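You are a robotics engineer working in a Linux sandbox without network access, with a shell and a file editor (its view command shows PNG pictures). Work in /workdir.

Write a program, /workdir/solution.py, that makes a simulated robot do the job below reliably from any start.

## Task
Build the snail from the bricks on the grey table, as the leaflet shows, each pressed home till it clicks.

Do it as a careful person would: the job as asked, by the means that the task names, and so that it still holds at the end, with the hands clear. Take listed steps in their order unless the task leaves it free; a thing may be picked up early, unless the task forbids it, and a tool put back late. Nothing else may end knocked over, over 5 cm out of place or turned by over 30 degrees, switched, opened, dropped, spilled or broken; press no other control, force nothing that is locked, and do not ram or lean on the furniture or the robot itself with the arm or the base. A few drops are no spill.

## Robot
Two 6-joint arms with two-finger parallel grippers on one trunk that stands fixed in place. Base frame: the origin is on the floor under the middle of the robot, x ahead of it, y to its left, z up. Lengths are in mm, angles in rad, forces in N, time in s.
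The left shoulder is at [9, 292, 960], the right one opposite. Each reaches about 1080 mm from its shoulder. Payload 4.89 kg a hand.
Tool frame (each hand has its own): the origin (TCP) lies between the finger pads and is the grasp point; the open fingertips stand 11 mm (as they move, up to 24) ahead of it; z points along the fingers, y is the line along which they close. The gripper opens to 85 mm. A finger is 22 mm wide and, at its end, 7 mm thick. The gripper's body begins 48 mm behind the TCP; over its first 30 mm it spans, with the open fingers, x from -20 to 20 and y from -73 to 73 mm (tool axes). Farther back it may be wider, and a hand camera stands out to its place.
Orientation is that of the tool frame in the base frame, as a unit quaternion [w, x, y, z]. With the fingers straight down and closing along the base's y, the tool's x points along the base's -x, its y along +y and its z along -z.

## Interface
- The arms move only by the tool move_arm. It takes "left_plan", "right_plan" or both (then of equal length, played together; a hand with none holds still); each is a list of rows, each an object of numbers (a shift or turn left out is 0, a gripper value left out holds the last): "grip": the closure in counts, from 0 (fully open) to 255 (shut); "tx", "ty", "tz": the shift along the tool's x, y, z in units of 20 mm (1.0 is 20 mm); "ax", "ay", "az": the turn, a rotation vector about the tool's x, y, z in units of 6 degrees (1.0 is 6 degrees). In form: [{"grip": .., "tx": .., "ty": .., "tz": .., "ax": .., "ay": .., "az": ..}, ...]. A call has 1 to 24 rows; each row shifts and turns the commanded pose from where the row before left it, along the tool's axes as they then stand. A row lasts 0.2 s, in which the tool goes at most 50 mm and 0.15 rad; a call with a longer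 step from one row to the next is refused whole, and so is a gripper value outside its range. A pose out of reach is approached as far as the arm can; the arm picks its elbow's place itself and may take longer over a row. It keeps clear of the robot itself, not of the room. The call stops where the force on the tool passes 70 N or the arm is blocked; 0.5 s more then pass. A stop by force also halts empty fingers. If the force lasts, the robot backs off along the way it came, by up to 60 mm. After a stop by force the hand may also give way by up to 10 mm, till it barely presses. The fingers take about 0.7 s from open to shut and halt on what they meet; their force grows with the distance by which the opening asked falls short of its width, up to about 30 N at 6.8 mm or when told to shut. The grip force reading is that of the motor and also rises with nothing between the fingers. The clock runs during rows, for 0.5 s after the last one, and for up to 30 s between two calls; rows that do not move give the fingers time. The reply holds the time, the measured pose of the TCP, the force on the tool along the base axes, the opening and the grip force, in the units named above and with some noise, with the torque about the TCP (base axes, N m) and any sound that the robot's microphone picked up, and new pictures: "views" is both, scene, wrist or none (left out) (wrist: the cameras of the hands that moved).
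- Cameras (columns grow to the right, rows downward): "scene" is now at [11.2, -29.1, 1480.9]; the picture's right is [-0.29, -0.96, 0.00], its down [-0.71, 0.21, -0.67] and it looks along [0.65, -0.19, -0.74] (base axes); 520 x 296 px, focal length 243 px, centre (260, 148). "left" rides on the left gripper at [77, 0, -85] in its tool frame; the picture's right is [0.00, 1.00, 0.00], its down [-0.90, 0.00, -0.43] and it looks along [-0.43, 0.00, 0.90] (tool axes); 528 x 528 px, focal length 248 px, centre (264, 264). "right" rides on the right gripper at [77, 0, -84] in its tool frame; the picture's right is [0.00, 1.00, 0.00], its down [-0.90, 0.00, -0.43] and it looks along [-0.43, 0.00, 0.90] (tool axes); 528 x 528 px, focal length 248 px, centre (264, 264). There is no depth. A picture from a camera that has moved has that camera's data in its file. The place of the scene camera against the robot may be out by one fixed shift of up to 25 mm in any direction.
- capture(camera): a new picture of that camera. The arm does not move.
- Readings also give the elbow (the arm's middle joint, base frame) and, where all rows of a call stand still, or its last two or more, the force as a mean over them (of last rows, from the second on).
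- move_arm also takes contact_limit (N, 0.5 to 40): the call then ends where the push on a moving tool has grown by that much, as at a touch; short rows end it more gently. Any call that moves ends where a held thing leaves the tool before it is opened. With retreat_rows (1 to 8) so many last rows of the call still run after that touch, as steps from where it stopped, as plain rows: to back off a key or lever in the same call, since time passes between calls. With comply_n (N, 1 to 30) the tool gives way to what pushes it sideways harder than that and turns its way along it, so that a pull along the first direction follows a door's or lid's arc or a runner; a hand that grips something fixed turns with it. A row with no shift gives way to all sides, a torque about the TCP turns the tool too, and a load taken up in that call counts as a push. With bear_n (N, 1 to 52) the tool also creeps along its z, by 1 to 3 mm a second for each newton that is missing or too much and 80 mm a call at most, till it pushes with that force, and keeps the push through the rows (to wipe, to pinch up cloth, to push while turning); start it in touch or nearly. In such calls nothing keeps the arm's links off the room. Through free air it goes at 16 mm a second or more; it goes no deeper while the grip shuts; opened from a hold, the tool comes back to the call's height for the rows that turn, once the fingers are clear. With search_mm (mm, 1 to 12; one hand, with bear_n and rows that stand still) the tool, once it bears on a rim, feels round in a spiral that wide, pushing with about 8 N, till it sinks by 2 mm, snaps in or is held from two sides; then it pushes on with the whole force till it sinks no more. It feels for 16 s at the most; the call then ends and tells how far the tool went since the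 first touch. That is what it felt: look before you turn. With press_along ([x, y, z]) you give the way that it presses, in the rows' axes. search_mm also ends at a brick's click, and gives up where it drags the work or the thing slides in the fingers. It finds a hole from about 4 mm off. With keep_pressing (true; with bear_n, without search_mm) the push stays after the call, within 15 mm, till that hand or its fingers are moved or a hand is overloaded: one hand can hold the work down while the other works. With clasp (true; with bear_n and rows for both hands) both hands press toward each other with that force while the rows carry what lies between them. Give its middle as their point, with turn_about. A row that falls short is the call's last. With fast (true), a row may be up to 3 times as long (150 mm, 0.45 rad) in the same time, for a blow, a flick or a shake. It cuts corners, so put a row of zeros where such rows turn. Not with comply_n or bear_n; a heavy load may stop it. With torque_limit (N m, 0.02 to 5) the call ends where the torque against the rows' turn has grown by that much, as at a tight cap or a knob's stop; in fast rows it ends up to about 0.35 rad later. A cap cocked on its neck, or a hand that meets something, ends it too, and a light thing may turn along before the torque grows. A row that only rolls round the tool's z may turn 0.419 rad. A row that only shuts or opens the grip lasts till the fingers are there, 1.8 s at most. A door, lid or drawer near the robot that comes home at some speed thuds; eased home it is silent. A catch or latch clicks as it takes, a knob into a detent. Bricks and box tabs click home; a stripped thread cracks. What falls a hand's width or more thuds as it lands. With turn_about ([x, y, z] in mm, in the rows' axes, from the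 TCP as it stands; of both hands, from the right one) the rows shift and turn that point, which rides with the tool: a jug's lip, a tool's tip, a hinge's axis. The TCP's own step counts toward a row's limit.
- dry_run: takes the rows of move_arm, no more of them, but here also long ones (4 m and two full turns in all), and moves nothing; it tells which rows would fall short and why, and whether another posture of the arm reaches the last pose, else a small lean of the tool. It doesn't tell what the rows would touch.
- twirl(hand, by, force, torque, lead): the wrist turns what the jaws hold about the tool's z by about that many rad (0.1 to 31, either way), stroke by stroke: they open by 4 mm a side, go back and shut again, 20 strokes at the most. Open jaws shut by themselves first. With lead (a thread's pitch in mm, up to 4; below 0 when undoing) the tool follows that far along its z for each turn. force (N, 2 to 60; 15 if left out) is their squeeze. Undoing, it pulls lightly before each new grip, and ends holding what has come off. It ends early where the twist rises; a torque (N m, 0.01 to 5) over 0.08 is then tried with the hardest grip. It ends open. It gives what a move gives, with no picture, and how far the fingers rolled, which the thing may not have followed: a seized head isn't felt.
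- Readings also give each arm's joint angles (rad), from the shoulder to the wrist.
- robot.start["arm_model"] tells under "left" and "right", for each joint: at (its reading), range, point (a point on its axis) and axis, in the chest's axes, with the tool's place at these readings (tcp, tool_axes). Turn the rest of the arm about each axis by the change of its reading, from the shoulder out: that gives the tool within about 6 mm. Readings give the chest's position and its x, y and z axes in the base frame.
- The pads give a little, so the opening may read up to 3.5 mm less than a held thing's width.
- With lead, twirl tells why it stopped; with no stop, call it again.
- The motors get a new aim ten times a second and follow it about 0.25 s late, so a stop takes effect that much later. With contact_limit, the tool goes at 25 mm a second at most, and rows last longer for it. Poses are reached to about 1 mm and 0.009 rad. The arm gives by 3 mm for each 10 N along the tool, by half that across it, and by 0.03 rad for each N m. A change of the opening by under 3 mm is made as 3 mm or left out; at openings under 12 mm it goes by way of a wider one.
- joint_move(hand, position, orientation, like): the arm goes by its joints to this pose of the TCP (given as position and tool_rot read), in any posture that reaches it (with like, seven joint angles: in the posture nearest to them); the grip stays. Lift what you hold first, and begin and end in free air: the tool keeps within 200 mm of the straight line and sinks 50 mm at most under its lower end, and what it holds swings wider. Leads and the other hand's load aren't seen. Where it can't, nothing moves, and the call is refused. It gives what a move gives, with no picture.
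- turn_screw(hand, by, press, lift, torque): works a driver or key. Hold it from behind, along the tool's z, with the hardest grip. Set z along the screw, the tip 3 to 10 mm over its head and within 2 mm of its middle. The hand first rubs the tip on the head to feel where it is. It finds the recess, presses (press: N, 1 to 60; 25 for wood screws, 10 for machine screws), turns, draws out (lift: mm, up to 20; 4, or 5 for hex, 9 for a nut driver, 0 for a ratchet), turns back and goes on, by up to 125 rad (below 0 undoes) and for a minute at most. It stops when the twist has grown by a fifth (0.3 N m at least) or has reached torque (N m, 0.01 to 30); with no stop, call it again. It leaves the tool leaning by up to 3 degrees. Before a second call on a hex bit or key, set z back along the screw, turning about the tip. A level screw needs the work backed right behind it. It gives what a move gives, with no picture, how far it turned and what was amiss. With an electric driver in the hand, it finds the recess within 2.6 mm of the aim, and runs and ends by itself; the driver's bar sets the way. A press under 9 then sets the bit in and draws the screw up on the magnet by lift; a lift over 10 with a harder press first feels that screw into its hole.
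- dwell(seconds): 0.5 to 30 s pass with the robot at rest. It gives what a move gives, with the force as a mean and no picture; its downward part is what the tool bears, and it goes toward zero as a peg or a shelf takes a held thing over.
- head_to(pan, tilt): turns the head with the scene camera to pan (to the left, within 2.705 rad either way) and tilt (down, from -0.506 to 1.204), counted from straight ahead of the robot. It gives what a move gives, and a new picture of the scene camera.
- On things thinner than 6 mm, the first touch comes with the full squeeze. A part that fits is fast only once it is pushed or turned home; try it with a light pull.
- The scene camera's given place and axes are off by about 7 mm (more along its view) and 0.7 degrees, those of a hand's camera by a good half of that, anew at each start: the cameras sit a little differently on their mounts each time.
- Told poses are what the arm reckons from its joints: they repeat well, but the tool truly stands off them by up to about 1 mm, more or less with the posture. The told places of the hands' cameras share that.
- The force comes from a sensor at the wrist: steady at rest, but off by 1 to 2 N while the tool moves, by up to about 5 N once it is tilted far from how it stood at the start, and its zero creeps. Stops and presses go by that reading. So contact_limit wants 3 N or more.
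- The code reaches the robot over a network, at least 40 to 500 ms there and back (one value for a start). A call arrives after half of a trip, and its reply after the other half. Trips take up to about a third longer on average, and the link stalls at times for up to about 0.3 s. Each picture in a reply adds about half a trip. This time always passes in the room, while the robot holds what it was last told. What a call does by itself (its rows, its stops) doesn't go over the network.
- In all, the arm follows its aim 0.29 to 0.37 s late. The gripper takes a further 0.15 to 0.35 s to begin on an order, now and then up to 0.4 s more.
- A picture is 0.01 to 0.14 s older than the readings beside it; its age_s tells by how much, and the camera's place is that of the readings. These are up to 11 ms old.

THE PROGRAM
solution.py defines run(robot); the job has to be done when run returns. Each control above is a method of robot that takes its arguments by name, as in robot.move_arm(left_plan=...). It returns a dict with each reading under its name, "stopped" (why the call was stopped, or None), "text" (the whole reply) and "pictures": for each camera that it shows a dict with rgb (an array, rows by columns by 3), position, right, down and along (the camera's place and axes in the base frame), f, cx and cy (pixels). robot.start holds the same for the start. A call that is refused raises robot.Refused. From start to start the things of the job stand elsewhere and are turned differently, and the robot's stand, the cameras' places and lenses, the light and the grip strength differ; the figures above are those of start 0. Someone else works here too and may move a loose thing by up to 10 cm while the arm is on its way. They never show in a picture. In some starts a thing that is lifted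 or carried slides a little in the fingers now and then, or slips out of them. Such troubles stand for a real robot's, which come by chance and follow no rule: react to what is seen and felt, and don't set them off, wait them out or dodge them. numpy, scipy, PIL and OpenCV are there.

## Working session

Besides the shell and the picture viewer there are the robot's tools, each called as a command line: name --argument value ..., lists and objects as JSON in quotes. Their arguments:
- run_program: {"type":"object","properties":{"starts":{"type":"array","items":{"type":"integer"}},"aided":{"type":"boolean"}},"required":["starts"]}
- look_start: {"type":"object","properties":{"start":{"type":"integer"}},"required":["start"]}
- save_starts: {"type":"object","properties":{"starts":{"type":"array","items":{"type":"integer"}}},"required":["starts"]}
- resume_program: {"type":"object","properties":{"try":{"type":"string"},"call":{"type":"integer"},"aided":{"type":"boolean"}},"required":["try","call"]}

Start 0 reads:
time_s: 0.0
left_position: [555.1, 76.5, 1084.7]
left_tool_rot: [0.001, 0.001, 1.0, 0.001]
left_wrist_force: [0.0, 0.0, 0.0]
left_moment: [0.0, 0.0, 0.0]
left_finger_gap: 85.2
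left_grasp_force: 0.0
left_joint angles: [0.384, 0.232, 0.0, 1.459, 1.693, 1.573, 0.382]
left_elbow: [148.0, 377.1, 1374.2]
right_position: [574.8, -423.0, 1067.3]
right_tool_rot: [0.0, 0.0, 1.0, 0.0]
right_wrist_force: [0.0, 0.0, 0.0]
right_moment: [0.0, 0.0, 0.0]
right_finger_gap: 85.2
right_grasp_force: 0.1
right_joint angles: [-0.271, 0.03, 0.0, 1.735, 1.765, 1.571, -0.271]
right_elbow: [73.9, -417.1, 1385.0]
chest position: [0.1, -0.0, 960.0]
chest axes: [[1.0, 0.0002, 0.0], [-0.0002, 1.0, 0.0], [0.0, 0.0, 1.0]]
head pan, tilt: [-0.291, 0.831]
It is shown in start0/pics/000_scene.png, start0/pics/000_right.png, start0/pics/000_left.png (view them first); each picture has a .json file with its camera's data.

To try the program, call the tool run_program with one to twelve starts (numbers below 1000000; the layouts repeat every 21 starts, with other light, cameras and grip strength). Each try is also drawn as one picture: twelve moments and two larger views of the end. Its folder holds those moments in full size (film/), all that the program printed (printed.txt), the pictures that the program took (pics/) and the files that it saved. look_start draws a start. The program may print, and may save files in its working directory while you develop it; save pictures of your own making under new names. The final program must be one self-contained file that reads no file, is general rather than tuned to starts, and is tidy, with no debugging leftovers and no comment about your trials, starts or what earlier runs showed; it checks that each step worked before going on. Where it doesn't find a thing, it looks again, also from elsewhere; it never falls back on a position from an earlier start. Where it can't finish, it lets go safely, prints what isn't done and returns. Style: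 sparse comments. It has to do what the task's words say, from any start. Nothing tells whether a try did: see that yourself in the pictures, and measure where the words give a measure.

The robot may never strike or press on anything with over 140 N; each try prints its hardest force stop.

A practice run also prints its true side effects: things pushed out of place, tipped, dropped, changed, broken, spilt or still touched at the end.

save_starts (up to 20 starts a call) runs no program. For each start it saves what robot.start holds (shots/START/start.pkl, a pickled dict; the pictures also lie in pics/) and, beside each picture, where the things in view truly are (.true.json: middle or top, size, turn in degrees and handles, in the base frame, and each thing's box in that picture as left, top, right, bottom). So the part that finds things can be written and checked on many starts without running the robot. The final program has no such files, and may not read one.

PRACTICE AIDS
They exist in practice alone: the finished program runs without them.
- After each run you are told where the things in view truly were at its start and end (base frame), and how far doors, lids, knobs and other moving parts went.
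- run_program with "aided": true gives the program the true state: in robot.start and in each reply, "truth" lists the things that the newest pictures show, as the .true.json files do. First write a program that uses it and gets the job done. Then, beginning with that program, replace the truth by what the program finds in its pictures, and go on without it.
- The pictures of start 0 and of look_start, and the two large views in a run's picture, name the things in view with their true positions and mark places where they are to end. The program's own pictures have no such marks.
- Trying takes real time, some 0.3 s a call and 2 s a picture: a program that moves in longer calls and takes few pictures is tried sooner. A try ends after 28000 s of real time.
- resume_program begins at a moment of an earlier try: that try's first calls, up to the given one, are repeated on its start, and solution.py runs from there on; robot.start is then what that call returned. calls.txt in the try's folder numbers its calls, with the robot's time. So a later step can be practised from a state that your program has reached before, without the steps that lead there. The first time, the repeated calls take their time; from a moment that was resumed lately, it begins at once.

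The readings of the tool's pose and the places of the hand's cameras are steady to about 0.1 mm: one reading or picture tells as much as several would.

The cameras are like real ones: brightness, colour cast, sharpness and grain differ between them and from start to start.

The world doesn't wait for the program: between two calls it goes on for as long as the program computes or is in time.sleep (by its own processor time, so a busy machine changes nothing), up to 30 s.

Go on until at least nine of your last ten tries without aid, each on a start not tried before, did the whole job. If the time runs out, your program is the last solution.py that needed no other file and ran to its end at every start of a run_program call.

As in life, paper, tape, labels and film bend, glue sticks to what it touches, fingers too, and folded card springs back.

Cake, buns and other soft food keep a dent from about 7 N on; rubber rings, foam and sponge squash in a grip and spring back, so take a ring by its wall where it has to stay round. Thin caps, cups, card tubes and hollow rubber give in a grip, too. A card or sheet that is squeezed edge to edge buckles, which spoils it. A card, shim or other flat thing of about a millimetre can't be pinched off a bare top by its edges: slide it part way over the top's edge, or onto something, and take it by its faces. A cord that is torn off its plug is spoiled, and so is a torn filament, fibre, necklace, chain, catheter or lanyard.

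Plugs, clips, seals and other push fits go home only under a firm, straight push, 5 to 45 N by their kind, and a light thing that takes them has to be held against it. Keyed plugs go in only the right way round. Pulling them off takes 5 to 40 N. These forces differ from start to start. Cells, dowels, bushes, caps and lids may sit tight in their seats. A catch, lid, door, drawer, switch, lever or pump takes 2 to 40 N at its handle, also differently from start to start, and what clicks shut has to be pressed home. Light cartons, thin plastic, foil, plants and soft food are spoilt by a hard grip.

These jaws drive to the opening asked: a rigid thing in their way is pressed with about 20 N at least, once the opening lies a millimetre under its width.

```bash
cd /workdir; ls -laR . | head -50; for f in start0/pics/*.json; do echo $f; cat $f; echo; done; nproc; free -g; python3 -V; python3 -c "import cv2, scipy, numpy; print(cv2.__version__, scipy.__version__, numpy.__version__)"
```

```text
.:
total 16
drwxr-xr-x  4 agent agent 4096 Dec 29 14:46 .
drwxr-xr-x 22 root  root  4096 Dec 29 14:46 ..
drwxr-xr-x  2 agent agent 4096 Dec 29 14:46 pics
drwxr-xr-x  3 agent agent 4096 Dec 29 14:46 start0

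./pics:
total 8
drwxr-xr-x 2 agent agent 4096 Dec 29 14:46 .
drwxr-xr-x 4 agent agent 4096 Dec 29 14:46 ..

./start0:
total 12
drwxr-xr-x 3 agent agent 4096 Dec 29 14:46 .
drwxr-xr-x 4 agent agent 4096 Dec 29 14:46 ..
drwxr-xr-x 2 agent agent 4096 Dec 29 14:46 pics

./start0/pics:
total 1048
drwxr-xr-x 2 agent agent   4096 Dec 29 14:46 .
drwxr-xr-x 3 agent agent   4096 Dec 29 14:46 ..
-rw-r--r-- 1 agent agent    192 Jan  1  1970 000_left.json
-rw-r--r-- 1 agent agent 376268 Jan  1  1970 000_left.png
-rw-r--r-- 1 agent agent    194 Jan  1  1970 000_right.json
-rw-r--r-- 1 agent agent 437237 Jan  1  1970 000_right.png
-rw-r--r-- 1 agent agent    193 Jan  1  1970 000_scene.json
-rw-r--r-- 1 agent agent 235840 Jan  1  1970 000_scene.png
start0/pics/000_left.json
{"position": [477.7, 76.3, 1169.1], "right": [0.0017, 1.0, 0.0016], "down": [0.9011, -0.0023, 0.4336], "along": [0.4336, 0.0008, -0.9011], "f": 248.3, "cx": 264.0, "cy": 264.0, "age_s": 0.049}
start0/pics/000_right.json
{"position": [497.9, -422.9, 1152.0], "right": [0.0004, 1.0, 0.0006], "down": [0.9018, -0.0007, 0.4322], "along": [0.4322, 0.0004, -0.9018], "f": 248.3, "cx": 264.0, "cy": 264.0, "age_s": 0.027}
start0/pics/000_scene.json
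{"position": [11.2, -29.1, 1480.9], "right": [-0.2869, -0.958, 0.0], "down": [-0.7079, 0.212, -0.6737], "along": [0.6454, -0.1933, -0.739], "f": 243.3, "cx": 260.0, "cy": 148.0, "age_s": 0.036}
2
               total        used        free      shared  buff/cache   available
Mem:               3           0           3           0           0           3
Swap:              0           0           0
Python 3.13.15
4.12.0 1.16.1 2.3.5
```

View /workdir/start0/pics/000_scene.png

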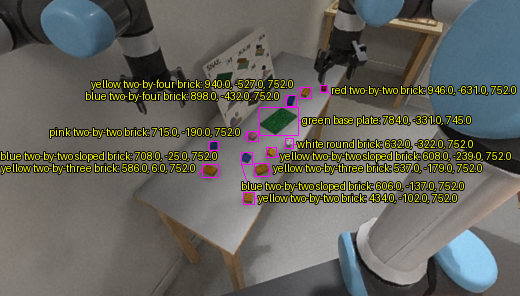

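View /workdir/start0/pics/000_right.png

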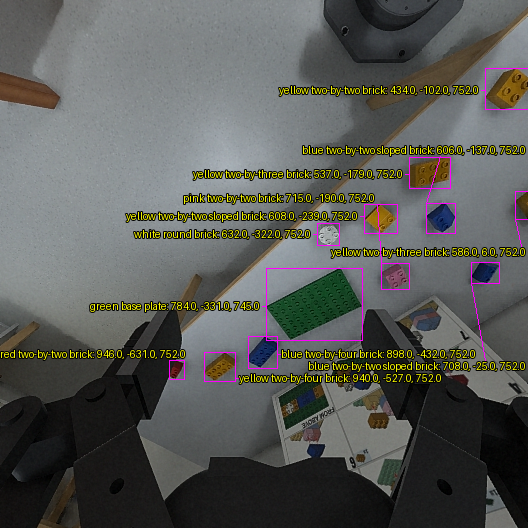

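View /workdir/start0/pics/000_left.png

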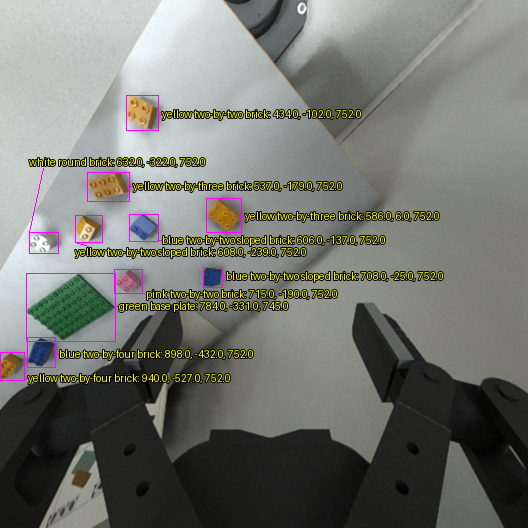

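save_starts --starts '[0,1,2,3,4,5,6,7,8,9,10,11,12,13,14,15,16,17,18,19]'

```text
shots/0: start.pkl, pics/000_scene.true.json, pics/000_right.true.json, pics/000_left.true.json
shots/1: start.pkl, pics/000_scene.true.json, pics/000_right.true.json, pics/000_left.true.json
shots/2: start.pkl, pics/000_scene.true.json, pics/000_right.true.json, pics/000_left.true.json
shots/3: start.pkl, pics/000_scene.true.json, pics/000_right.true.json, pics/000_left.true.json
shots/4: start.pkl, pics/000_scene.true.json, pics/000_right.true.json, pics/000_left.true.json
shots/5: start.pkl, pics/000_scene.true.json, pics/000_right.true.json, pics/000_left.true.json
shots/6: start.pkl, pics/000_scene.true.json, pics/000_right.true.json, pics/000_left.true.json
shots/7: start.pkl, pics/000_scene.true.json, pics/000_right.true.json, pics/000_left.true.json
shots/8: start.pkl, pics/000_scene.true.json, pics/000_right.true.json, pics/000_left.true.json
shots/9: start.pkl, pics/000_scene.true.json, pics/000_right.true.json, pics/000_left.true.json
shots/10: start.pkl, pics/000_scene.true.json, pics/000_right.true.json, pics/000_left.true.json
shots/11: start.pkl, pics/000_scene.true.json, pics/000_right.true.json, pics/000_left.true.json
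shots/12: start.pkl, pics/000_scene.true.json, pics/000_right.true.json, pics/000_left.true.json
shots/13: start.pkl, pics/000_scene.true.json, pics/000_right.true.json, pics/000_left.true.json
shots/14: start.pkl, pics/000_scene.true.json, pics/000_right.true.json, pics/000_left.true.json
shots/15: start.pkl, pics/000_scene.true.json, pics/000_right.true.json, pics/000_left.true.json
shots/16: start.pkl, pics/000_scene.true.json, pics/000_right.true.json, pics/000_left.true.json
shots/17: start.pkl, pics/000_scene.true.json, pics/000_right.true.json, pics/000_left.true.json
shots/18: start.pkl, pics/000_scene.true.json, pics/000_right.true.json, pics/000_left.true.json
shots/19: start.pkl, pics/000_scene.true.json, pics/000_right.true.json, pics/000_left.true.json
```

look_start --start 1

```text
time_s: 0.0
left_position: [559.0, 37.6, 986.1]
left_tool_rot: [0.0, -0.001, 1.0, 0.0]
left_wrist_force: [0.0, 0.0, 0.0]
left_moment: [0.0, 0.0, 0.0]
left_finger_gap: 85.3
left_grasp_force: 0.1
left_joint angles: [0.44, 0.349, 0.0, 1.564, 1.913, 1.571, 0.44]
left_elbow: [187.9, 352.1, 1359.1]
right_position: [605.8, -523.5, 1002.8]
right_tool_rot: [0.0, 0.0, 1.0, 0.0]
right_wrist_force: [0.0, 0.0, 0.0]
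right_moment: [0.0, 0.0, 0.0]
right_finger_gap: 85.3
right_grasp_force: 0.0
right_joint angles: [-0.431, 0.168, 0.0, 1.752, 1.92, 1.571, -0.431]
right_elbow: [127.1, -443.0, 1379.0]
chest position: [-0.1, -0.0, 960.1]
chest axes: [[1.0, 0.0002, 0.0], [-0.0002, 1.0, 0.0], [0.0, 0.0, 1.0]]
head pan, tilt: [-0.291, 0.876]
pictures: runs/002_start1/pics/000_scene.png, runs/002_start1/pics/000_right.png, runs/002_start1/pics/000_left.png
```

```bash
cd /workdir; ls -R shots/0 runs; cat shots/0/pics/000_scene.true.json; echo; python3 -c "
import pickle
s=pickle.load(open('shots/0/start.pkl','rb'))
for k,v in s.items():
    if k=='pictures':
        for c,p in v.items(): print(c,{a:(b if a!='rgb' else b.shape) for a,b in p.items()})
    else: print(k,repr(v))
"
```

```text
runs:
002_start1

runs/002_start1:
pics

runs/002_start1/pics:
000_left.json
000_left.png
000_right.json
000_right.png
000_scene.json
000_scene.png

shots/0:
pics
start.pkl

shots/0/pics:
000_left.json
000_left.png
000_left.true.json
000_right.json
000_right.png
000_right.true.json
000_scene.json
000_scene.png
000_scene.true.json
{"time_s": 0.0, "things": [{"name": "green base plate", "centre": [784.0, -331.0, 745.0], "size": [160.0, 96.0, 11.0], "yaw": -58.0, "tilt": 0, "foot_top_z": [740.0, 751.0], "box": [259, 107, 298, 135]}, {"name": "yellow two-by-two sloped brick", "centre": [608.0, -239.0, 752.0], "size": [32.0, 32.0, 23.0], "yaw": -128.0, "tilt": 0, "foot_top_z": [740.0, 763.0], "box": [266, 147, 276, 157]}, {"name": "yellow two-by-four brick", "centre": [940.0, -527.0, 752.0], "size": [64.0, 32.0, 23.0], "yaw": -46.0, "tilt": 0, "foot_top_z": [740.0, 763.0], "box": [300, 87, 311, 98]}, {"name": "yellow two-by-three brick", "centre": [586.0, 6.0, 752.0], "size": [48.0, 32.0, 23.0], "yaw": 49.0, "tilt":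 0, "foot_top_z": [740.0, 763.0], "box": [202, 164, 218, 177]}, {"name": "blue two-by-four brick", "centre": [898.0, -432.0, 752.0], "size": [64.0, 32.0, 23.0], "yaw": -34.0, "tilt": 0, "foot_top_z": [740.0, 763.0], "box": [286, 95, 296, 106]}, {"name": "yellow two-by-two brick", "centre": [434.0, -102.0, 752.0], "size": [32.0, 32.0, 23.0], "yaw": 153.0, "tilt": 0, "foot_top_z": [740.0, 763.0], "box": [243, 192, 254, 204]}, {"name": "red two-by-two brick", "centre": [946.0, -631.0, 752.0], "size": [32.0, 32.0, 23.0], "yaw": -122.0, "tilt": 0, "foot_top_z": [740.0, 763.0], "box": [320, 85, 327, 92]}, {"name": "pink two-by-two brick", "centre": [715.0, -190.0, 752.0], "size": [32.0, 32.0, 23.0], "yaw": 126.0, "tilt": 0, "foot_top_z": [740.0, 763.0], "box": [247, 131, 258, 141]}, {"name": "yellow two-by-three brick", "centre": [537.0, -179.0, 752.0], "size": [48.0, 32.0, 23.0], "yaw": 104.0, "tilt": 0, "foot_top_z": [740.0, 763.0], "box": [254, 163, 269, 176]}, {"name": "blue two-by-two sloped brick", "centre": [708.0, -25.0, 752.0], "size": [32.0, 32.0, 23.0], "yaw": 80.0, "tilt": 0, "foot_top_z": [740.0, 763.0], "box": [209, 141, 218, 150]}, {"name": "blue two-by-two sloped brick", "centre": [606.0, -137.0, 752.0], "size": [32.0, 32.0, 23.0], "yaw": 135.0, "tilt": 0, "foot_top_z": [740.0, 763.0], "box": [241, 152, 252, 164]}, {"name": "white round brick", "centre": [632.0, -322.0, 752.0], "size": [32.0, 32.0, 23.0], "yaw": 140.0, "tilt": 0, "foot_top_z": [740.0, 763.0], "box": [285, 138, 293, 148]}]}
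stopped None
text 'time_s: 0.0\nleft_position: [555.1, 76.5, 1084.7]\nleft_tool_rot: [0.001, 0.001, 1.0, 0.001]\nleft_wrist_force: [0.0, 0.0, 0.0]\nleft_moment: [0.0, 0.0, 0.0]\nleft_finger_gap: 85.2\nleft_grasp_force: 0.0\nleft_joint angles: [0.384, 0.232, 0.0, 1.459, 1.693, 1.573, 0.382]\nleft_elbow: [148.0, 377.1, 1374.2]\nright_position: [574.8, -423.0, 1067.3]\nright_tool_rot: [0.0, 0.0, 1.0, 0.0]\nright_wrist_force: [0.0, 0.0, 0.0]\nright_moment: [0.0, 0.0, 0.0]\nright_finger_gap: 85.2\nright_grasp_force: 0.1\nright_joint angles: [-0.271, 0.03, 0.0, 1.735, 1.765, 1.571, -0.271]\nright_elbow: [73.9, -417.1, 1385.0]\nchest position: [0.1, -0.0, 960.0]\nchest axes: [[1.0, 0.0002, 0.0], [-0.0002, 1.0, 0.0], [0.0, 0.0, 1.0]]\nhead pan, tilt: [-0.291, 0.831]'
time_s 0.0
left_position [555.1, 76.5, 1084.7]
left_tool_rot [0.001, 0.001, 1.0, 0.001]
left_wrist_force [0.0, 0.0, 0.0]
left_moment [0.0, 0.0, 0.0]
left_finger_gap 85.2
left_grasp_force 0.0
left_joint angles [0.384, 0.232, 0.0, 1.459, 1.693, 1.573, 0.382]
left_elbow [148.0, 377.1, 1374.2]
right_position [574.8, -423.0, 1067.3]
right_tool_rot [0.0, 0.0, 1.0, 0.0]
right_wrist_force [0.0, 0.0, 0.0]
right_moment [0.0, 0.0, 0.0]
right_finger_gap 85.2
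right_grasp_force 0.1
right_joint angles [-0.271, 0.03, 0.0, 1.735, 1.765, 1.571, -0.271]
right_elbow [73.9, -417.1, 1385.0]
chest position [0.1, -0.0, 960.0]
chest axes [[1.0, 0.0002, 0.0], [-0.0002, 1.0, 0.0], [0.0, 0.0, 1.0]]
head pan, tilt [-0.291, 0.831]
scene {'position': array([  11.2,  -29.1, 1480.9]), 'right': array([-0.2869, -0.958 ,  0.    ]), 'down': array([-0.7079,  0.212 , -0.6737]), 'along': array([ 0.6454, -0.1933, -0.739 ]), 'f': 243.3, 'cx': 260.0, 'cy': 148.0, 'age_s': 0.036, 'rgb': (296, 520, 3)}
right {'position': array([ 497.9, -422.9, 1152. ]), 'right': array([4.e-04, 1.e+00, 6.e-04]), 'down': array([ 9.018e-01, -7.000e-04,  4.322e-01]), 'along': array([ 4.322e-01,  4.000e-04, -9.018e-01]), 'f': 248.3, 'cx': 264.0, 'cy': 264.0, 'age_s': 0.027, 'rgb': (528, 528, 3)}
left {'position': array([ 477.7,   76.3, 1169.1]), 'right': array([0.0017, 1.    , 0.0016]), 'down': array([ 0.9011, -0.0023,  0.4336]), 'along': array([ 4.336e-01,  8.000e-04, -9.011e-01]), 'f': 248.3, 'cx': 264.0, 'cy': 264.0, 'age_s': 0.049, 'rgb': (528, 528, 3)}
arm_model {'left': {'at': [0.38327, 0.23283, 0.0, 1.45892, 1.69367, 1.57289, 0.38188], 'range': [[-2.96706, 2.96706], [-1.65806, 1.95477], [0.0, 0.0], [0.03491, 2.86234], [-1.15192, 4.76475], [-2.96706, 2.96706], [-3.05433, 3.05433]], 'point': [[60.0, 420.0, 0.0], [8.4, 292.0, 0.0], [8.4, 292.0, 0.0], [148.3, 376.8, 413.5], [509.2, 231.3, 366.2], [461.7, 113.5, 366.2], [554.7, 76.2, 266.4]], 'axis': [[0.0, 0.0, -1.0], [0.374, 0.9274, 0.0], [0.0, 0.0, 0.0], [0.374, 0.9274, 0.0], [-0.374, -0.9274, 0.0], [0.9274, -0.374, 0.002], [-0.0026, -0.0012, 1.0]], 'slides': [False, False, False, False, False, False, False], 'tcp': [555.1, 76.4, 124.4], 'tool_axes': [[-1.0, 0.0014, -0.0026], [0.0014, 1.0, 0.0012], [0.0026, 0.0012, -1.0]]},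 'right': {'at': [-0.26983, 0.02915, 0.0, 1.73538, 1.76523, 1.57062, -0.26965], 'range': [[-2.96706, 2.96706], [-1.65806, 1.95477], [0.0, 0.0], [0.03491, 2.86234], [-1.15192, 4.76475], [-2.96706, 2.96706], [-3.05433, 3.05433]], 'point': [[60.0, -420.0, 0.0], [96.8, -287.0, 0.0], [96.8, -287.0, 0.0], [73.8, -416.6, 424.8], [444.6, -519.1, 349.3], [478.4, -396.7, 349.3], [574.9, -423.3, 249.4]], 'axis': [[0.0, 0.0, 1.0], [0.2665, 0.9638, 0.0], [0.0, 0.0, 0.0], [0.2665, 0.9638, 0.0], [-0.2665, -0.9638, 0.0], [-0.9638, 0.2665, -0.0007], [0.0007, -0.0001, -1.0]], 'slides': [False, False, False, False, False, False, False], 'tcp': [575.0, -423.4, 107.3], 'tool_axes': [[-1.0, 0.0001, -0.0007], [0.0001, 1.0, -0.0001], [0.0007, -0.0001, -1.0]]}}
```

```bash
cd /workdir; python3 -c "
import json
for s in range(20):
    T={}
    for c in ['scene','left','right']:
        d=json.load(open(f'shots/{s}/pics/000_{c}.true.json'))
        if s==0 and c=='scene': print(type(d))
        for t in (d if isinstance(d,list) else d['things']):
            T[t['name']+str(t.get('middle',t.get('top')))]=t
    print(s,len(T))
    for k,t in sorted(T.items()): print('   ',{a:b for a,b in t.items() if a!='box'})
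" | head -80
```

```text
<class 'dict'>
0 10
    {'name': 'blue two-by-four brick', 'centre': [898.0, -432.0, 752.0], 'size': [64.0, 32.0, 23.0], 'yaw': -34.0, 'tilt': 0, 'foot_top_z': [740.0, 763.0]}
    {'name': 'blue two-by-two sloped brick', 'centre': [606.0, -137.0, 752.0], 'size': [32.0, 32.0, 23.0], 'yaw': 135.0, 'tilt': 0, 'foot_top_z': [740.0, 763.0]}
    {'name': 'green base plate', 'centre': [784.0, -331.0, 745.0], 'size': [160.0, 96.0, 11.0], 'yaw': -58.0, 'tilt': 0, 'foot_top_z': [740.0, 751.0]}
    {'name': 'pink two-by-two brick', 'centre': [715.0, -190.0, 752.0], 'size': [32.0, 32.0, 23.0], 'yaw': 126.0, 'tilt': 0, 'foot_top_z': [740.0, 763.0]}
    {'name': 'red two-by-two brick', 'centre': [946.0, -631.0, 752.0], 'size': [32.0, 32.0, 23.0], 'yaw': -122.0, 'tilt': 0, 'foot_top_z': [740.0, 763.0]}
    {'name': 'white round brick', 'centre': [632.0, -322.0, 752.0], 'size': [32.0, 32.0, 23.0], 'yaw': 140.0, 'tilt': 0, 'foot_top_z': [740.0, 763.0]}
    {'name': 'yellow two-by-four brick', 'centre': [940.0, -527.0, 752.0], 'size': [64.0, 32.0, 23.0], 'yaw': -46.0, 'tilt': 0, 'foot_top_z': [740.0, 763.0]}
    {'name': 'yellow two-by-three brick', 'centre': [537.0, -179.0, 752.0], 'size': [48.0, 32.0, 23.0], 'yaw': 104.0, 'tilt': 0, 'foot_top_z': [740.0, 763.0]}
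    {'name': 'yellow two-by-two brick', 'centre': [434.0, -102.0, 752.0], 'size': [32.0, 32.0, 23.0], 'yaw': 153.0, 'tilt': 0, 'foot_top_z': [740.0, 763.0]}
    {'name': 'yellow two-by-two sloped brick', 'centre': [608.0, -239.0, 752.0], 'size': [32.0, 32.0, 23.0], 'yaw': -128.0, 'tilt': 0, 'foot_top_z': [740.0, 763.0]}
1 10
    {'name': 'blue two-by-four brick', 'centre': [1096.0, -674.0, 752.0], 'size': [64.0, 32.0, 23.0], 'yaw': -149.0, 'tilt': 0, 'foot_top_z': [740.0, 763.0]}
    {'name': 'blue two-by-two sloped brick', 'centre': [647.0, -133.0, 752.0], 'size': [32.0, 32.0, 23.0], 'yaw': 85.0, 'tilt': 0, 'foot_top_z': [740.0, 763.0]}
    {'name': 'green base plate', 'centre': [746.0, -287.0, 745.0], 'size': [160.0, 96.0, 11.0], 'yaw': 141.0, 'tilt': 0, 'foot_top_z': [740.0, 751.0]}
    {'name': 'pink two-by-two brick', 'centre': [622.0, 3.0, 752.0], 'size': [32.0, 32.0, 23.0], 'yaw': -13.0, 'tilt': 0, 'foot_top_z': [740.0, 763.0]}
    {'name': 'red two-by-two brick', 'centre': [790.0, -510.0, 752.0], 'size': [32.0, 32.0, 23.0], 'yaw': 62.0, 'tilt': 0, 'foot_top_z': [740.0, 763.0]}
    {'name': 'white round brick', 'centre': [531.0, -41.0, 752.0], 'size': [32.0, 32.0, 23.0], 'yaw': -47.0, 'tilt': 0, 'foot_top_z': [740.0, 763.0]}
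    {'name': 'yellow two-by-four brick', 'centre': [1022.0, -502.0, 752.0], 'size': [64.0, 32.0, 23.0], 'yaw': -32.0, 'tilt': 0, 'foot_top_z': [740.0, 763.0]}
    {'name': 'yellow two-by-three brick', 'centre': [449.0, 27.0, 752.0], 'size': [48.0, 32.0, 23.0], 'yaw': 44.0, 'tilt': 0, 'foot_top_z': [740.0, 763.0]}
    {'name': 'yellow two-by-two brick', 'centre': [610.0, -249.0, 752.0], 'size': [32.0, 32.0, 23.0], 'yaw': 21.0, 'tilt': 0, 'foot_top_z': [740.0, 763.0]}
    {'name': 'yellow two-by-two sloped brick', 'centre': [574.0, -176.0, 752.0], 'size': [32.0, 32.0, 23.0], 'yaw': -16.0, 'tilt': 0, 'foot_top_z': [740.0, 763.0]}
2 11
    {'name': 'blue two-by-four brick', 'centre': [1006.0, -660.0, 752.0], 'size': [64.0, 32.0, 23.0], 'yaw': -40.0, 'tilt': 0, 'foot_top_z': [740.0, 763.0]}
    {'name': 'blue two-by-two sloped brick', 'centre': [578.0, -101.0, 752.0], 'size': [32.0, 32.0, 23.0], 'yaw': -42.0, 'tilt': 0, 'foot_top_z': [740.0, 763.0]}
    {'name': 'green base plate', 'centre': [781.0, -348.0, 745.0], 'size': [160.0, 96.0, 11.0], 'yaw': -163.0, 'tilt': 0, 'foot_top_z': [740.0, 751.0]}
    {'name': 'pink two-by-two brick', 'centre': [693.0, -213.0, 752.0], 'size': [32.0, 32.0, 23.0], 'yaw': -58.0, 'tilt': 0, 'foot_top_z': [740.0, 763.0]}
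    {'name': 'red two-by-two brick', 'centre': [906.0, -572.0, 752.0], 'size': [32.0, 32.0, 23.0], 'yaw': 117.0, 'tilt': 0, 'foot_top_z': [740.0, 763.0]}
    {'name': 'snail leaflet', 'centre': [892.0, -156.0, 887.0], 'size': [420.0, 126.0, 293.0], 'yaw': -48.0, 'tilt': 0, 'foot_top_z': [740.0, 1033.0]}
    {'name': 'white round brick', 'centre': [604.0, -313.0, 752.0], 'size': [32.0, 32.0, 23.0], 'yaw': -119.0, 'tilt': 0, 'foot_top_z': [740.0, 763.0]}
    {'name': 'yellow two-by-four brick', 'centre': [951.0, -425.0, 752.0], 'size': [64.0, 32.0, 23.0], 'yaw': 34.0, 'tilt': 0, 'foot_top_z': [740.0, 763.0]}
    {'name': 'yellow two-by-three brick', 'centre': [714.0, -147.0, 752.0], 'size': [48.0, 32.0, 23.0], 'yaw': 161.0, 'tilt': 0, 'foot_top_z': [740.0, 763.0]}
    {'name': 'yellow two-by-two brick', 'centre': [497.0, -156.0, 752.0], 'size': [32.0, 32.0, 23.0], 'yaw': -174.0, 'tilt': 0, 'foot_top_z': [740.0, 763.0]}
    {'name': 'yellow two-by-two sloped brick', 'centre': [641.0, -246.0, 752.0], 'size': [32.0, 32.0, 23.0], 'yaw': 81.0, 'tilt': 0, 'foot_top_z': [740.0, 763.0]}
3 10
    {'name': 'blue two-by-four brick', 'centre': [821.0, -490.0, 752.0], 'size': [64.0, 32.0, 23.0], 'yaw': -115.0, 'tilt': 0, 'foot_top_z': [740.0, 763.0]}
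    {'name': 'blue two-by-two sloped brick', 'centre': [459.0, -104.0, 752.0], 'size': [32.0, 32.0, 23.0], 'yaw': -25.0, 'tilt': 0, 'foot_top_z': [740.0, 763.0]}
    {'name': 'green base plate', 'centre': [786.0, -321.0, 745.0], 'size': [160.0, 96.0, 11.0], 'yaw': 132.0, 'tilt': 0, 'foot_top_z': [740.0, 751.0]}
    {'name': 'pink two-by-two brick', 'centre': [640.0, -172.0, 752.0], 'size': [32.0, 32.0, 23.0], 'yaw': -158.0, 'tilt': 0, 'foot_top_z': [740.0, 763.0]}
    {'name': 'red two-by-two brick', 'centre': [914.0, -397.0, 752.0], 'size': [32.0, 32.0, 23.0], 'yaw': -124.0, 'tilt': 0, 'foot_top_z': [740.0, 763.0]}
    {'name': 'white round brick', 'centre': [551.0, -63.0, 752.0], 'size': [32.0, 32.0, 23.0], 'yaw': -8.0, 'tilt': 0, 'foot_top_z': [740.0, 763.0]}
    {'name': 'yellow two-by-four brick', 'centre': [1091.0, -561.0, 752.0], 'size': [64.0, 32.0, 23.0], 'yaw': -89.0, 'tilt': 0, 'foot_top_z': [740.0, 763.0]}
    {'name': 'yellow two-by-three brick', 'centre': [592.0, -220.0, 752.0], 'size': [48.0, 32.0, 23.0], 'yaw': -46.0, 'tilt': 0, 'foot_top_z': [740.0, 763.0]}
    {'name': 'yellow two-by-two brick', 'centre': [727.0, -141.0, 752.0], 'size': [32.0, 32.0, 23.0], 'yaw': 117.0, 'tilt': 0, 'foot_top_z': [740.0, 763.0]}
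    {'name': 'yellow two-by-two sloped brick', 'centre': [759.0, -421.0, 752.0], 'size': [32.0, 32.0, 23.0], 'yaw': 23.0, 'tilt': 0, 'foot_top_z': [740.0, 763.0]}
4 10
    {'name': 'blue two-by-four brick', 'centre': [834.0, -512.0, 752.0], 'size': [64.0, 32.0, 23.0], 'yaw': 41.0, 'tilt': 0, 'foot_top_z': [740.0, 763.0]}
    {'name': 'blue two-by-two sloped brick', 'centre': [773.0, -181.0, 752.0], 'size': [32.0, 32.0, 23.0], 'yaw': -87.0, 'tilt': 0, 'foot_top_z': [740.0, 763.0]}
    {'name': 'green base plate', 'centre': [824.0, -325.0, 745.0], 'size': [160.0, 96.0, 11.0], 'yaw': 142.0, 'tilt': 0, 'foot_top_z': [740.0, 751.0]}
    {'name': 'pink two-by-two brick', 'centre': [423.0, -23.0, 752.0], 'size': [32.0, 32.0, 23.0], 'yaw': -3.0, 'tilt': 0, 'foot_top_z': [740.0, 763.0]}
    {'name': 'red two-by-two brick', 'centre': [816.0, -447.0, 752.0], 'size': [32.0, 32.0, 23.0], 'yaw': 130.0, 'tilt': 0, 'foot_top_z': [740.0, 763.0]}
    {'name': 'white round brick', 'centre': [518.0, -147.0, 752.0], 'size': [32.0, 32.0, 23.0], 'yaw': -24.0, 'tilt': 0, 'foot_top_z': [740.0, 763.0]}
    {'name': 'yellow two-by-four brick', 'centre': [703.0, -366.0, 752.0], 'size': [64.0, 32.0, 23.0], 'yaw': -112.0, 'tilt': 0, 'foot_top_z': [740.0, 763.0]}
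    {'name': 'yellow two-by-three brick', 'centre': [614.0, -82.0, 752.0], 'size': [48.0, 32.0, 23.0], 'yaw': -124.0, 'tilt': 0, 'foot_top_z': [740.0, 763.0]}
    {'name': 'yellow two-by-two brick', 'centre': [748.0, -433.0, 752.0], 'size': [32.0, 32.0, 23.0], 'yaw': -87.0, 'tilt': 0, 'foot_top_z': [740.0, 763.0]}
    {'name': 'yellow two-by-two sloped brick', 'centre': [580.0, -254.0, 752.0], 'size': [32.0, 32.0, 23.0], 'yaw': 135.0, 'tilt': 0, 'foot_top_z': [740.0, 763.0]}
5 10
    {'name': 'blue two-by-four brick', 'centre': [954.0, -604.0, 752.0], 'size': [64.0, 32.0, 23.0], 'yaw': -21.0, 'tilt': 0, 'foot_top_z': [740.0, 763.0]}
    {'name': 'blue two-by-two sloped brick', 'centre': [651.0, -329.0, 752.0], 'size': [32.0, 32.0, 23.0], 'yaw': -145.0, 'tilt': 0, 'foot_top_z': [740.0, 763.0]}
    {'name': 'green base plate', 'centre': [818.0, -407.0, 745.0], 'size': [160.0, 96.0, 11.0], 'yaw': -124.0, 'tilt': 0, 'foot_top_z': [740.0, 751.0]}
    {'name': 'pink two-by-two brick', 'centre': [725.0, -345.0, 752.0], 'size': [32.0, 32.0, 23.0], 'yaw': -19.0, 'tilt': 0, 'foot_top_z': [740.0, 763.0]}
    {'name': 'red two-by-two brick', 'centre': [842.0, -523.0, 752.0], 'size': [32.0, 32.0, 23.0], 'yaw': -26.0, 'tilt': 0, 'foot_top_z': [740.0, 763.0]}
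    {'name': 'white round brick', 'centre': [706.0, -199.0, 752.0], 'size': [32.0, 32.0, 23.0], 'yaw': 160.0, 'tilt': 0, 'foot_top_z': [740.0, 763.0]}
    {'name': 'yellow two-by-four brick', 'centre': [964.0, -465.0, 752.0], 'size': [64.0, 32.0, 23.0], 'yaw': -155.0, 'tilt': 0, 'foot_top_z': [740.0, 763.0]}
    {'name': 'yellow two-by-three brick', 'centre': [526.0, -208.0, 752.0], 'size': [48.0, 32.0, 23.0], 'yaw': 59.0, 'tilt': 0, 'foot_top_z': [740.0, 763.0]}
    {'name': 'yellow two-by-two brick', 'centre': [775.0, -297.0, 752.0], 'size': [32.0, 32.0, 23.0], 'yaw': -10.0, 'tilt': 0, 'foot_top_z': [740.0, 763.0]}
    {'name': 'yellow two-by-two sloped brick', 'centre': [570.0, -145.0, 752.0], 'size': [32.0, 32.0, 23.0], 'yaw': 4.0, 'tilt': 0, 'foot_top_z': [740.0, 763.0]}
6 10
    {'name': 'blue two-by-four brick', 'centre': [872.0, -496.0, 752.0], 'size': [64.0, 32.0, 23.0], 'yaw': 112.0, 'tilt': 0, 'foot_top_z': [740.0, 763.0]}
    {'name': 'blue two-by-two sloped brick', 'centre': [584.0, -112.0, 752.0], 'size': [32.0, 32.0, 23.0], 'yaw': -17.0, 'tilt': 0, 'foot_top_z': [740.0, 763.0]}
    {'name': 'green base plate', 'centre': [768.0, -317.0, 745.0], 'size': [160.0, 96.0, 11.0], 'yaw': 33.0, 'tilt': 0, 'foot_top_z': [740.0, 751.0]}
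    {'name': 'pink two-by-two brick', 'centre': [576.0, -13.0, 752.0], 'size': [32.0, 32.0, 23.0], 'yaw': -46.0, 'tilt': 0, 'foot_top_z': [740.0, 763.0]}
    {'name': 'red two-by-two brick', 'centre': [832.0, -407.0, 752.0], 'size': [32.0, 32.0, 23.0], 'yaw': 24.0, 'tilt': 0, 'foot_top_z': [740.0, 763.0]}
    {'name': 'white round brick', 'centre': [618.0, -209.0, 752.0], 'size': [32.0, 32.0, 23.0], 'yaw': -41.0, 'tilt': 0, 'foot_top_z': [740.0, 763.0]}
    {'name': 'yellow two-by-four brick', 'centre': [963.0, -419.0, 752.0], 'size': [64.0, 32.0, 23.0], 'yaw': -43.0, 'tilt': 0, 'foot_top_z': [740.0, 763.0]}
    {'name': 'yellow two-by-three brick', 'centre': [756.0, 1.0, 752.0], 'size': [48.0, 32.0, 23.0], 'yaw': 34.0, 'tilt': 0, 'foot_top_z': [740.0, 763.0]}
    {'name': 'yellow two-by-two brick', 'centre': [562.0, -182.0, 752.0], 'size': [32.0, 32.0, 23.0], 'yaw': -76.0, 'tilt': 0, 'foot_top_z': [740.0, 763.0]}
    {'name': 'yellow two-by-two sloped brick', 'centre': [484.0, -141.0, 752.0], 'size': [32.0, 32.0, 23.0], 'yaw': 9.0, 'tilt': 0, 'foot_top_z': [740.0, 763.0]}
7 11Traceback (most recent call last):
  File "<string>", line 11, in <module>
    for k,t in sorted(T.items()): print('   ',{a:b for a,b in t.items() if a!='box'})
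                                  ~~~~~^^^^^^^^^^^^^^^^^^^^^^^^^^^^^^^^^^^^^^^^^^^^^^
BrokenPipeError: [Errno 32] Broken pipe
```

```bash
cd /workdir; python3 -c "
import json, collections, pickle
for s in range(20):
    T={}
    for c in ['scene','left','right']:
        d=json.load(open(f'shots/{s}/pics/000_{c}.true.json'))
        for t in d['things']:
            T[t['name']+str(t['centre'])]=t
    c=collections.Counter(t['name'].replace('two-by-','2x').replace(' brick','') for t in T.values())
    st=pickle.load(open(f'shots/{s}/start.pkl','rb'))
    pl=[t for t in T.values() if 'plate' in t['name']]
    lf=[t for t in T.values() if 'leaflet' in t['name']]
    print(s,len(T),[ (t['centre'],t['yaw']) for t in pl+lf], st['chest position'], st['left_position'], st['right_position'])
    if s==0: c0=c; print(c)
    else:
        dd={k:(c[k],c0[k]) for k in set(c)|set(c0) if c[k]!=c0[k] and 'leaf' not in k}
        if dd: print('   diff',dd)
"
python3 -c "
from PIL import Image
import pickle
W=Image.new('RGB',(520*4,296*5))
for s in range(20):
    st=pickle.load(open(f'/workdir/shots/{s}/start.pkl','rb'))
    W.paste(Image.fromarray(st['pictures']['scene']['rgb']),((s%4)*520,(s//4)*296))
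W.save('/workdir/pics/scenes.png')
"
```

```text
0 12 [([784.0, -331.0, 745.0], -58.0)] [0.1, -0.0, 960.0] [555.1, 76.5, 1084.7] [574.8, -423.0, 1067.3]
Counter({'yellow 2xthree': 2, 'blue 2xtwo sloped': 2, 'green base plate': 1, 'yellow 2xtwo sloped': 1, 'yellow 2xfour': 1, 'blue 2xfour': 1, 'yellow 2xtwo': 1, 'red 2xtwo': 1, 'pink 2xtwo': 1, 'white round': 1})
1 12 [([746.0, -287.0, 745.0], 141.0)] [-0.1, -0.0, 960.1] [559.0, 37.6, 986.1] [605.8, -523.5, 1002.8]
2 13 [([781.0, -348.0, 745.0], -163.0), ([892.0, -156.0, 887.0], -48.0)] [-0.3, -0.0, 960.2] [557.1, 61.1, 1013.2] [550.0, -450.8, 1071.9]
3 12 [([786.0, -321.0, 745.0], 132.0)] [-0.0, 0.2, 959.8] [560.0, 23.2, 1036.0] [504.6, -487.4, 984.0]
4 12 [([824.0, -325.0, 745.0], 142.0)] [-0.0, 0.2, 960.1] [556.3, 69.7, 1060.4] [547.3, -490.7, 1047.9]
5 12 [([818.0, -407.0, 745.0], -124.0)] [-0.2, -0.0, 959.9] [470.9, -58.3, 1009.8] [426.6, -461.9, 1049.9]
6 12 [([768.0, -317.0, 745.0], 33.0)] [0.1, 0.1, 960.1] [560.4, -17.6, 1055.6] [388.0, -462.3, 1044.6]
7 13 [([801.0, -322.0, 745.0], 83.0), ([931.0, -176.0, 887.0], -45.0)] [0.1, 0.2, 960.2] [560.5, -5.0, 990.8] [636.7, -496.2, 1039.6]
8 13 [([871.0, -378.0, 745.0], -49.0), ([975.0, -227.0, 887.0], -45.0)] [0.0, 0.0, 960.0] [616.4, -42.1, 975.7] [418.7, -431.4, 1026.0]
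9 12 [([752.0, -320.0, 745.0], 41.0)] [-0.1, 0.1, 960.1] [560.5, -9.3, 1066.3] [526.4, -564.7, 1038.2]
10 13 [([737.0, -306.0, 745.0], 133.0), ([939.0, -192.0, 887.0], -45.0)] [-0.0, -0.1, 960.0] [559.2, -40.7, 1023.6] [410.0, -504.5, 986.9]
11 13 [([820.0, -290.0, 745.0], -39.0), ([923.0, -186.0, 887.0], -42.0)] [-0.1, -0.0, 960.0] [560.3, 7.9, 983.9] [572.3, -449.0, 1065.5]
12 13 [([950.0, -475.0, 745.0], 58.0), ([920.0, -170.0, 887.0], -47.0)] [-0.0, 0.0, 960.1] [559.0, -43.8, 1069.7] [487.2, -581.4, 1037.1]
13 12 [([753.0, -388.0, 745.0], 131.0)] [0.2, 0.1, 959.9] [473.0, -31.6, 1014.8] [439.4, -447.5, 1052.2]
14 12 [([954.0, -494.0, 745.0], 30.0)] [0.0, 0.0, 959.9] [560.5, 10.2, 1075.6] [484.4, -427.8, 981.2]
15 13 [([806.0, 225.0, 745.0], -87.0), ([939.0, 121.0, 887.0], -135.0)] [-0.0, -0.1, 960.1] [523.0, 545.2, 984.9] [559.9, 29.0, 1073.4]
16 12 [([731.0, -292.0, 745.0], 132.0), ([920.0, -181.0, 887.0], -45.0)] [0.2, 0.1, 959.9] [560.5, 18.1, 978.3] [505.3, -554.7, 1032.8]
   diff {'red 2xtwo': (0, 1)}
17 12 [([789.0, -368.0, 745.0], -130.0)] [-0.1, -0.0, 960.2] [554.8, 79.2, 1021.2] [492.5, -389.9, 1052.8]
18 12 [([796.0, -305.0, 745.0], 135.0)] [-0.2, 0.2, 960.0] [558.9, 44.6, 1085.4] [522.6, -553.3, 1064.0]
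19 12 [([830.0, -290.0, 745.0], -60.0)] [0.1, 0.0, 960.2] [556.9, 64.7, 1085.3] [482.0, -463.3, 1001.5]
```

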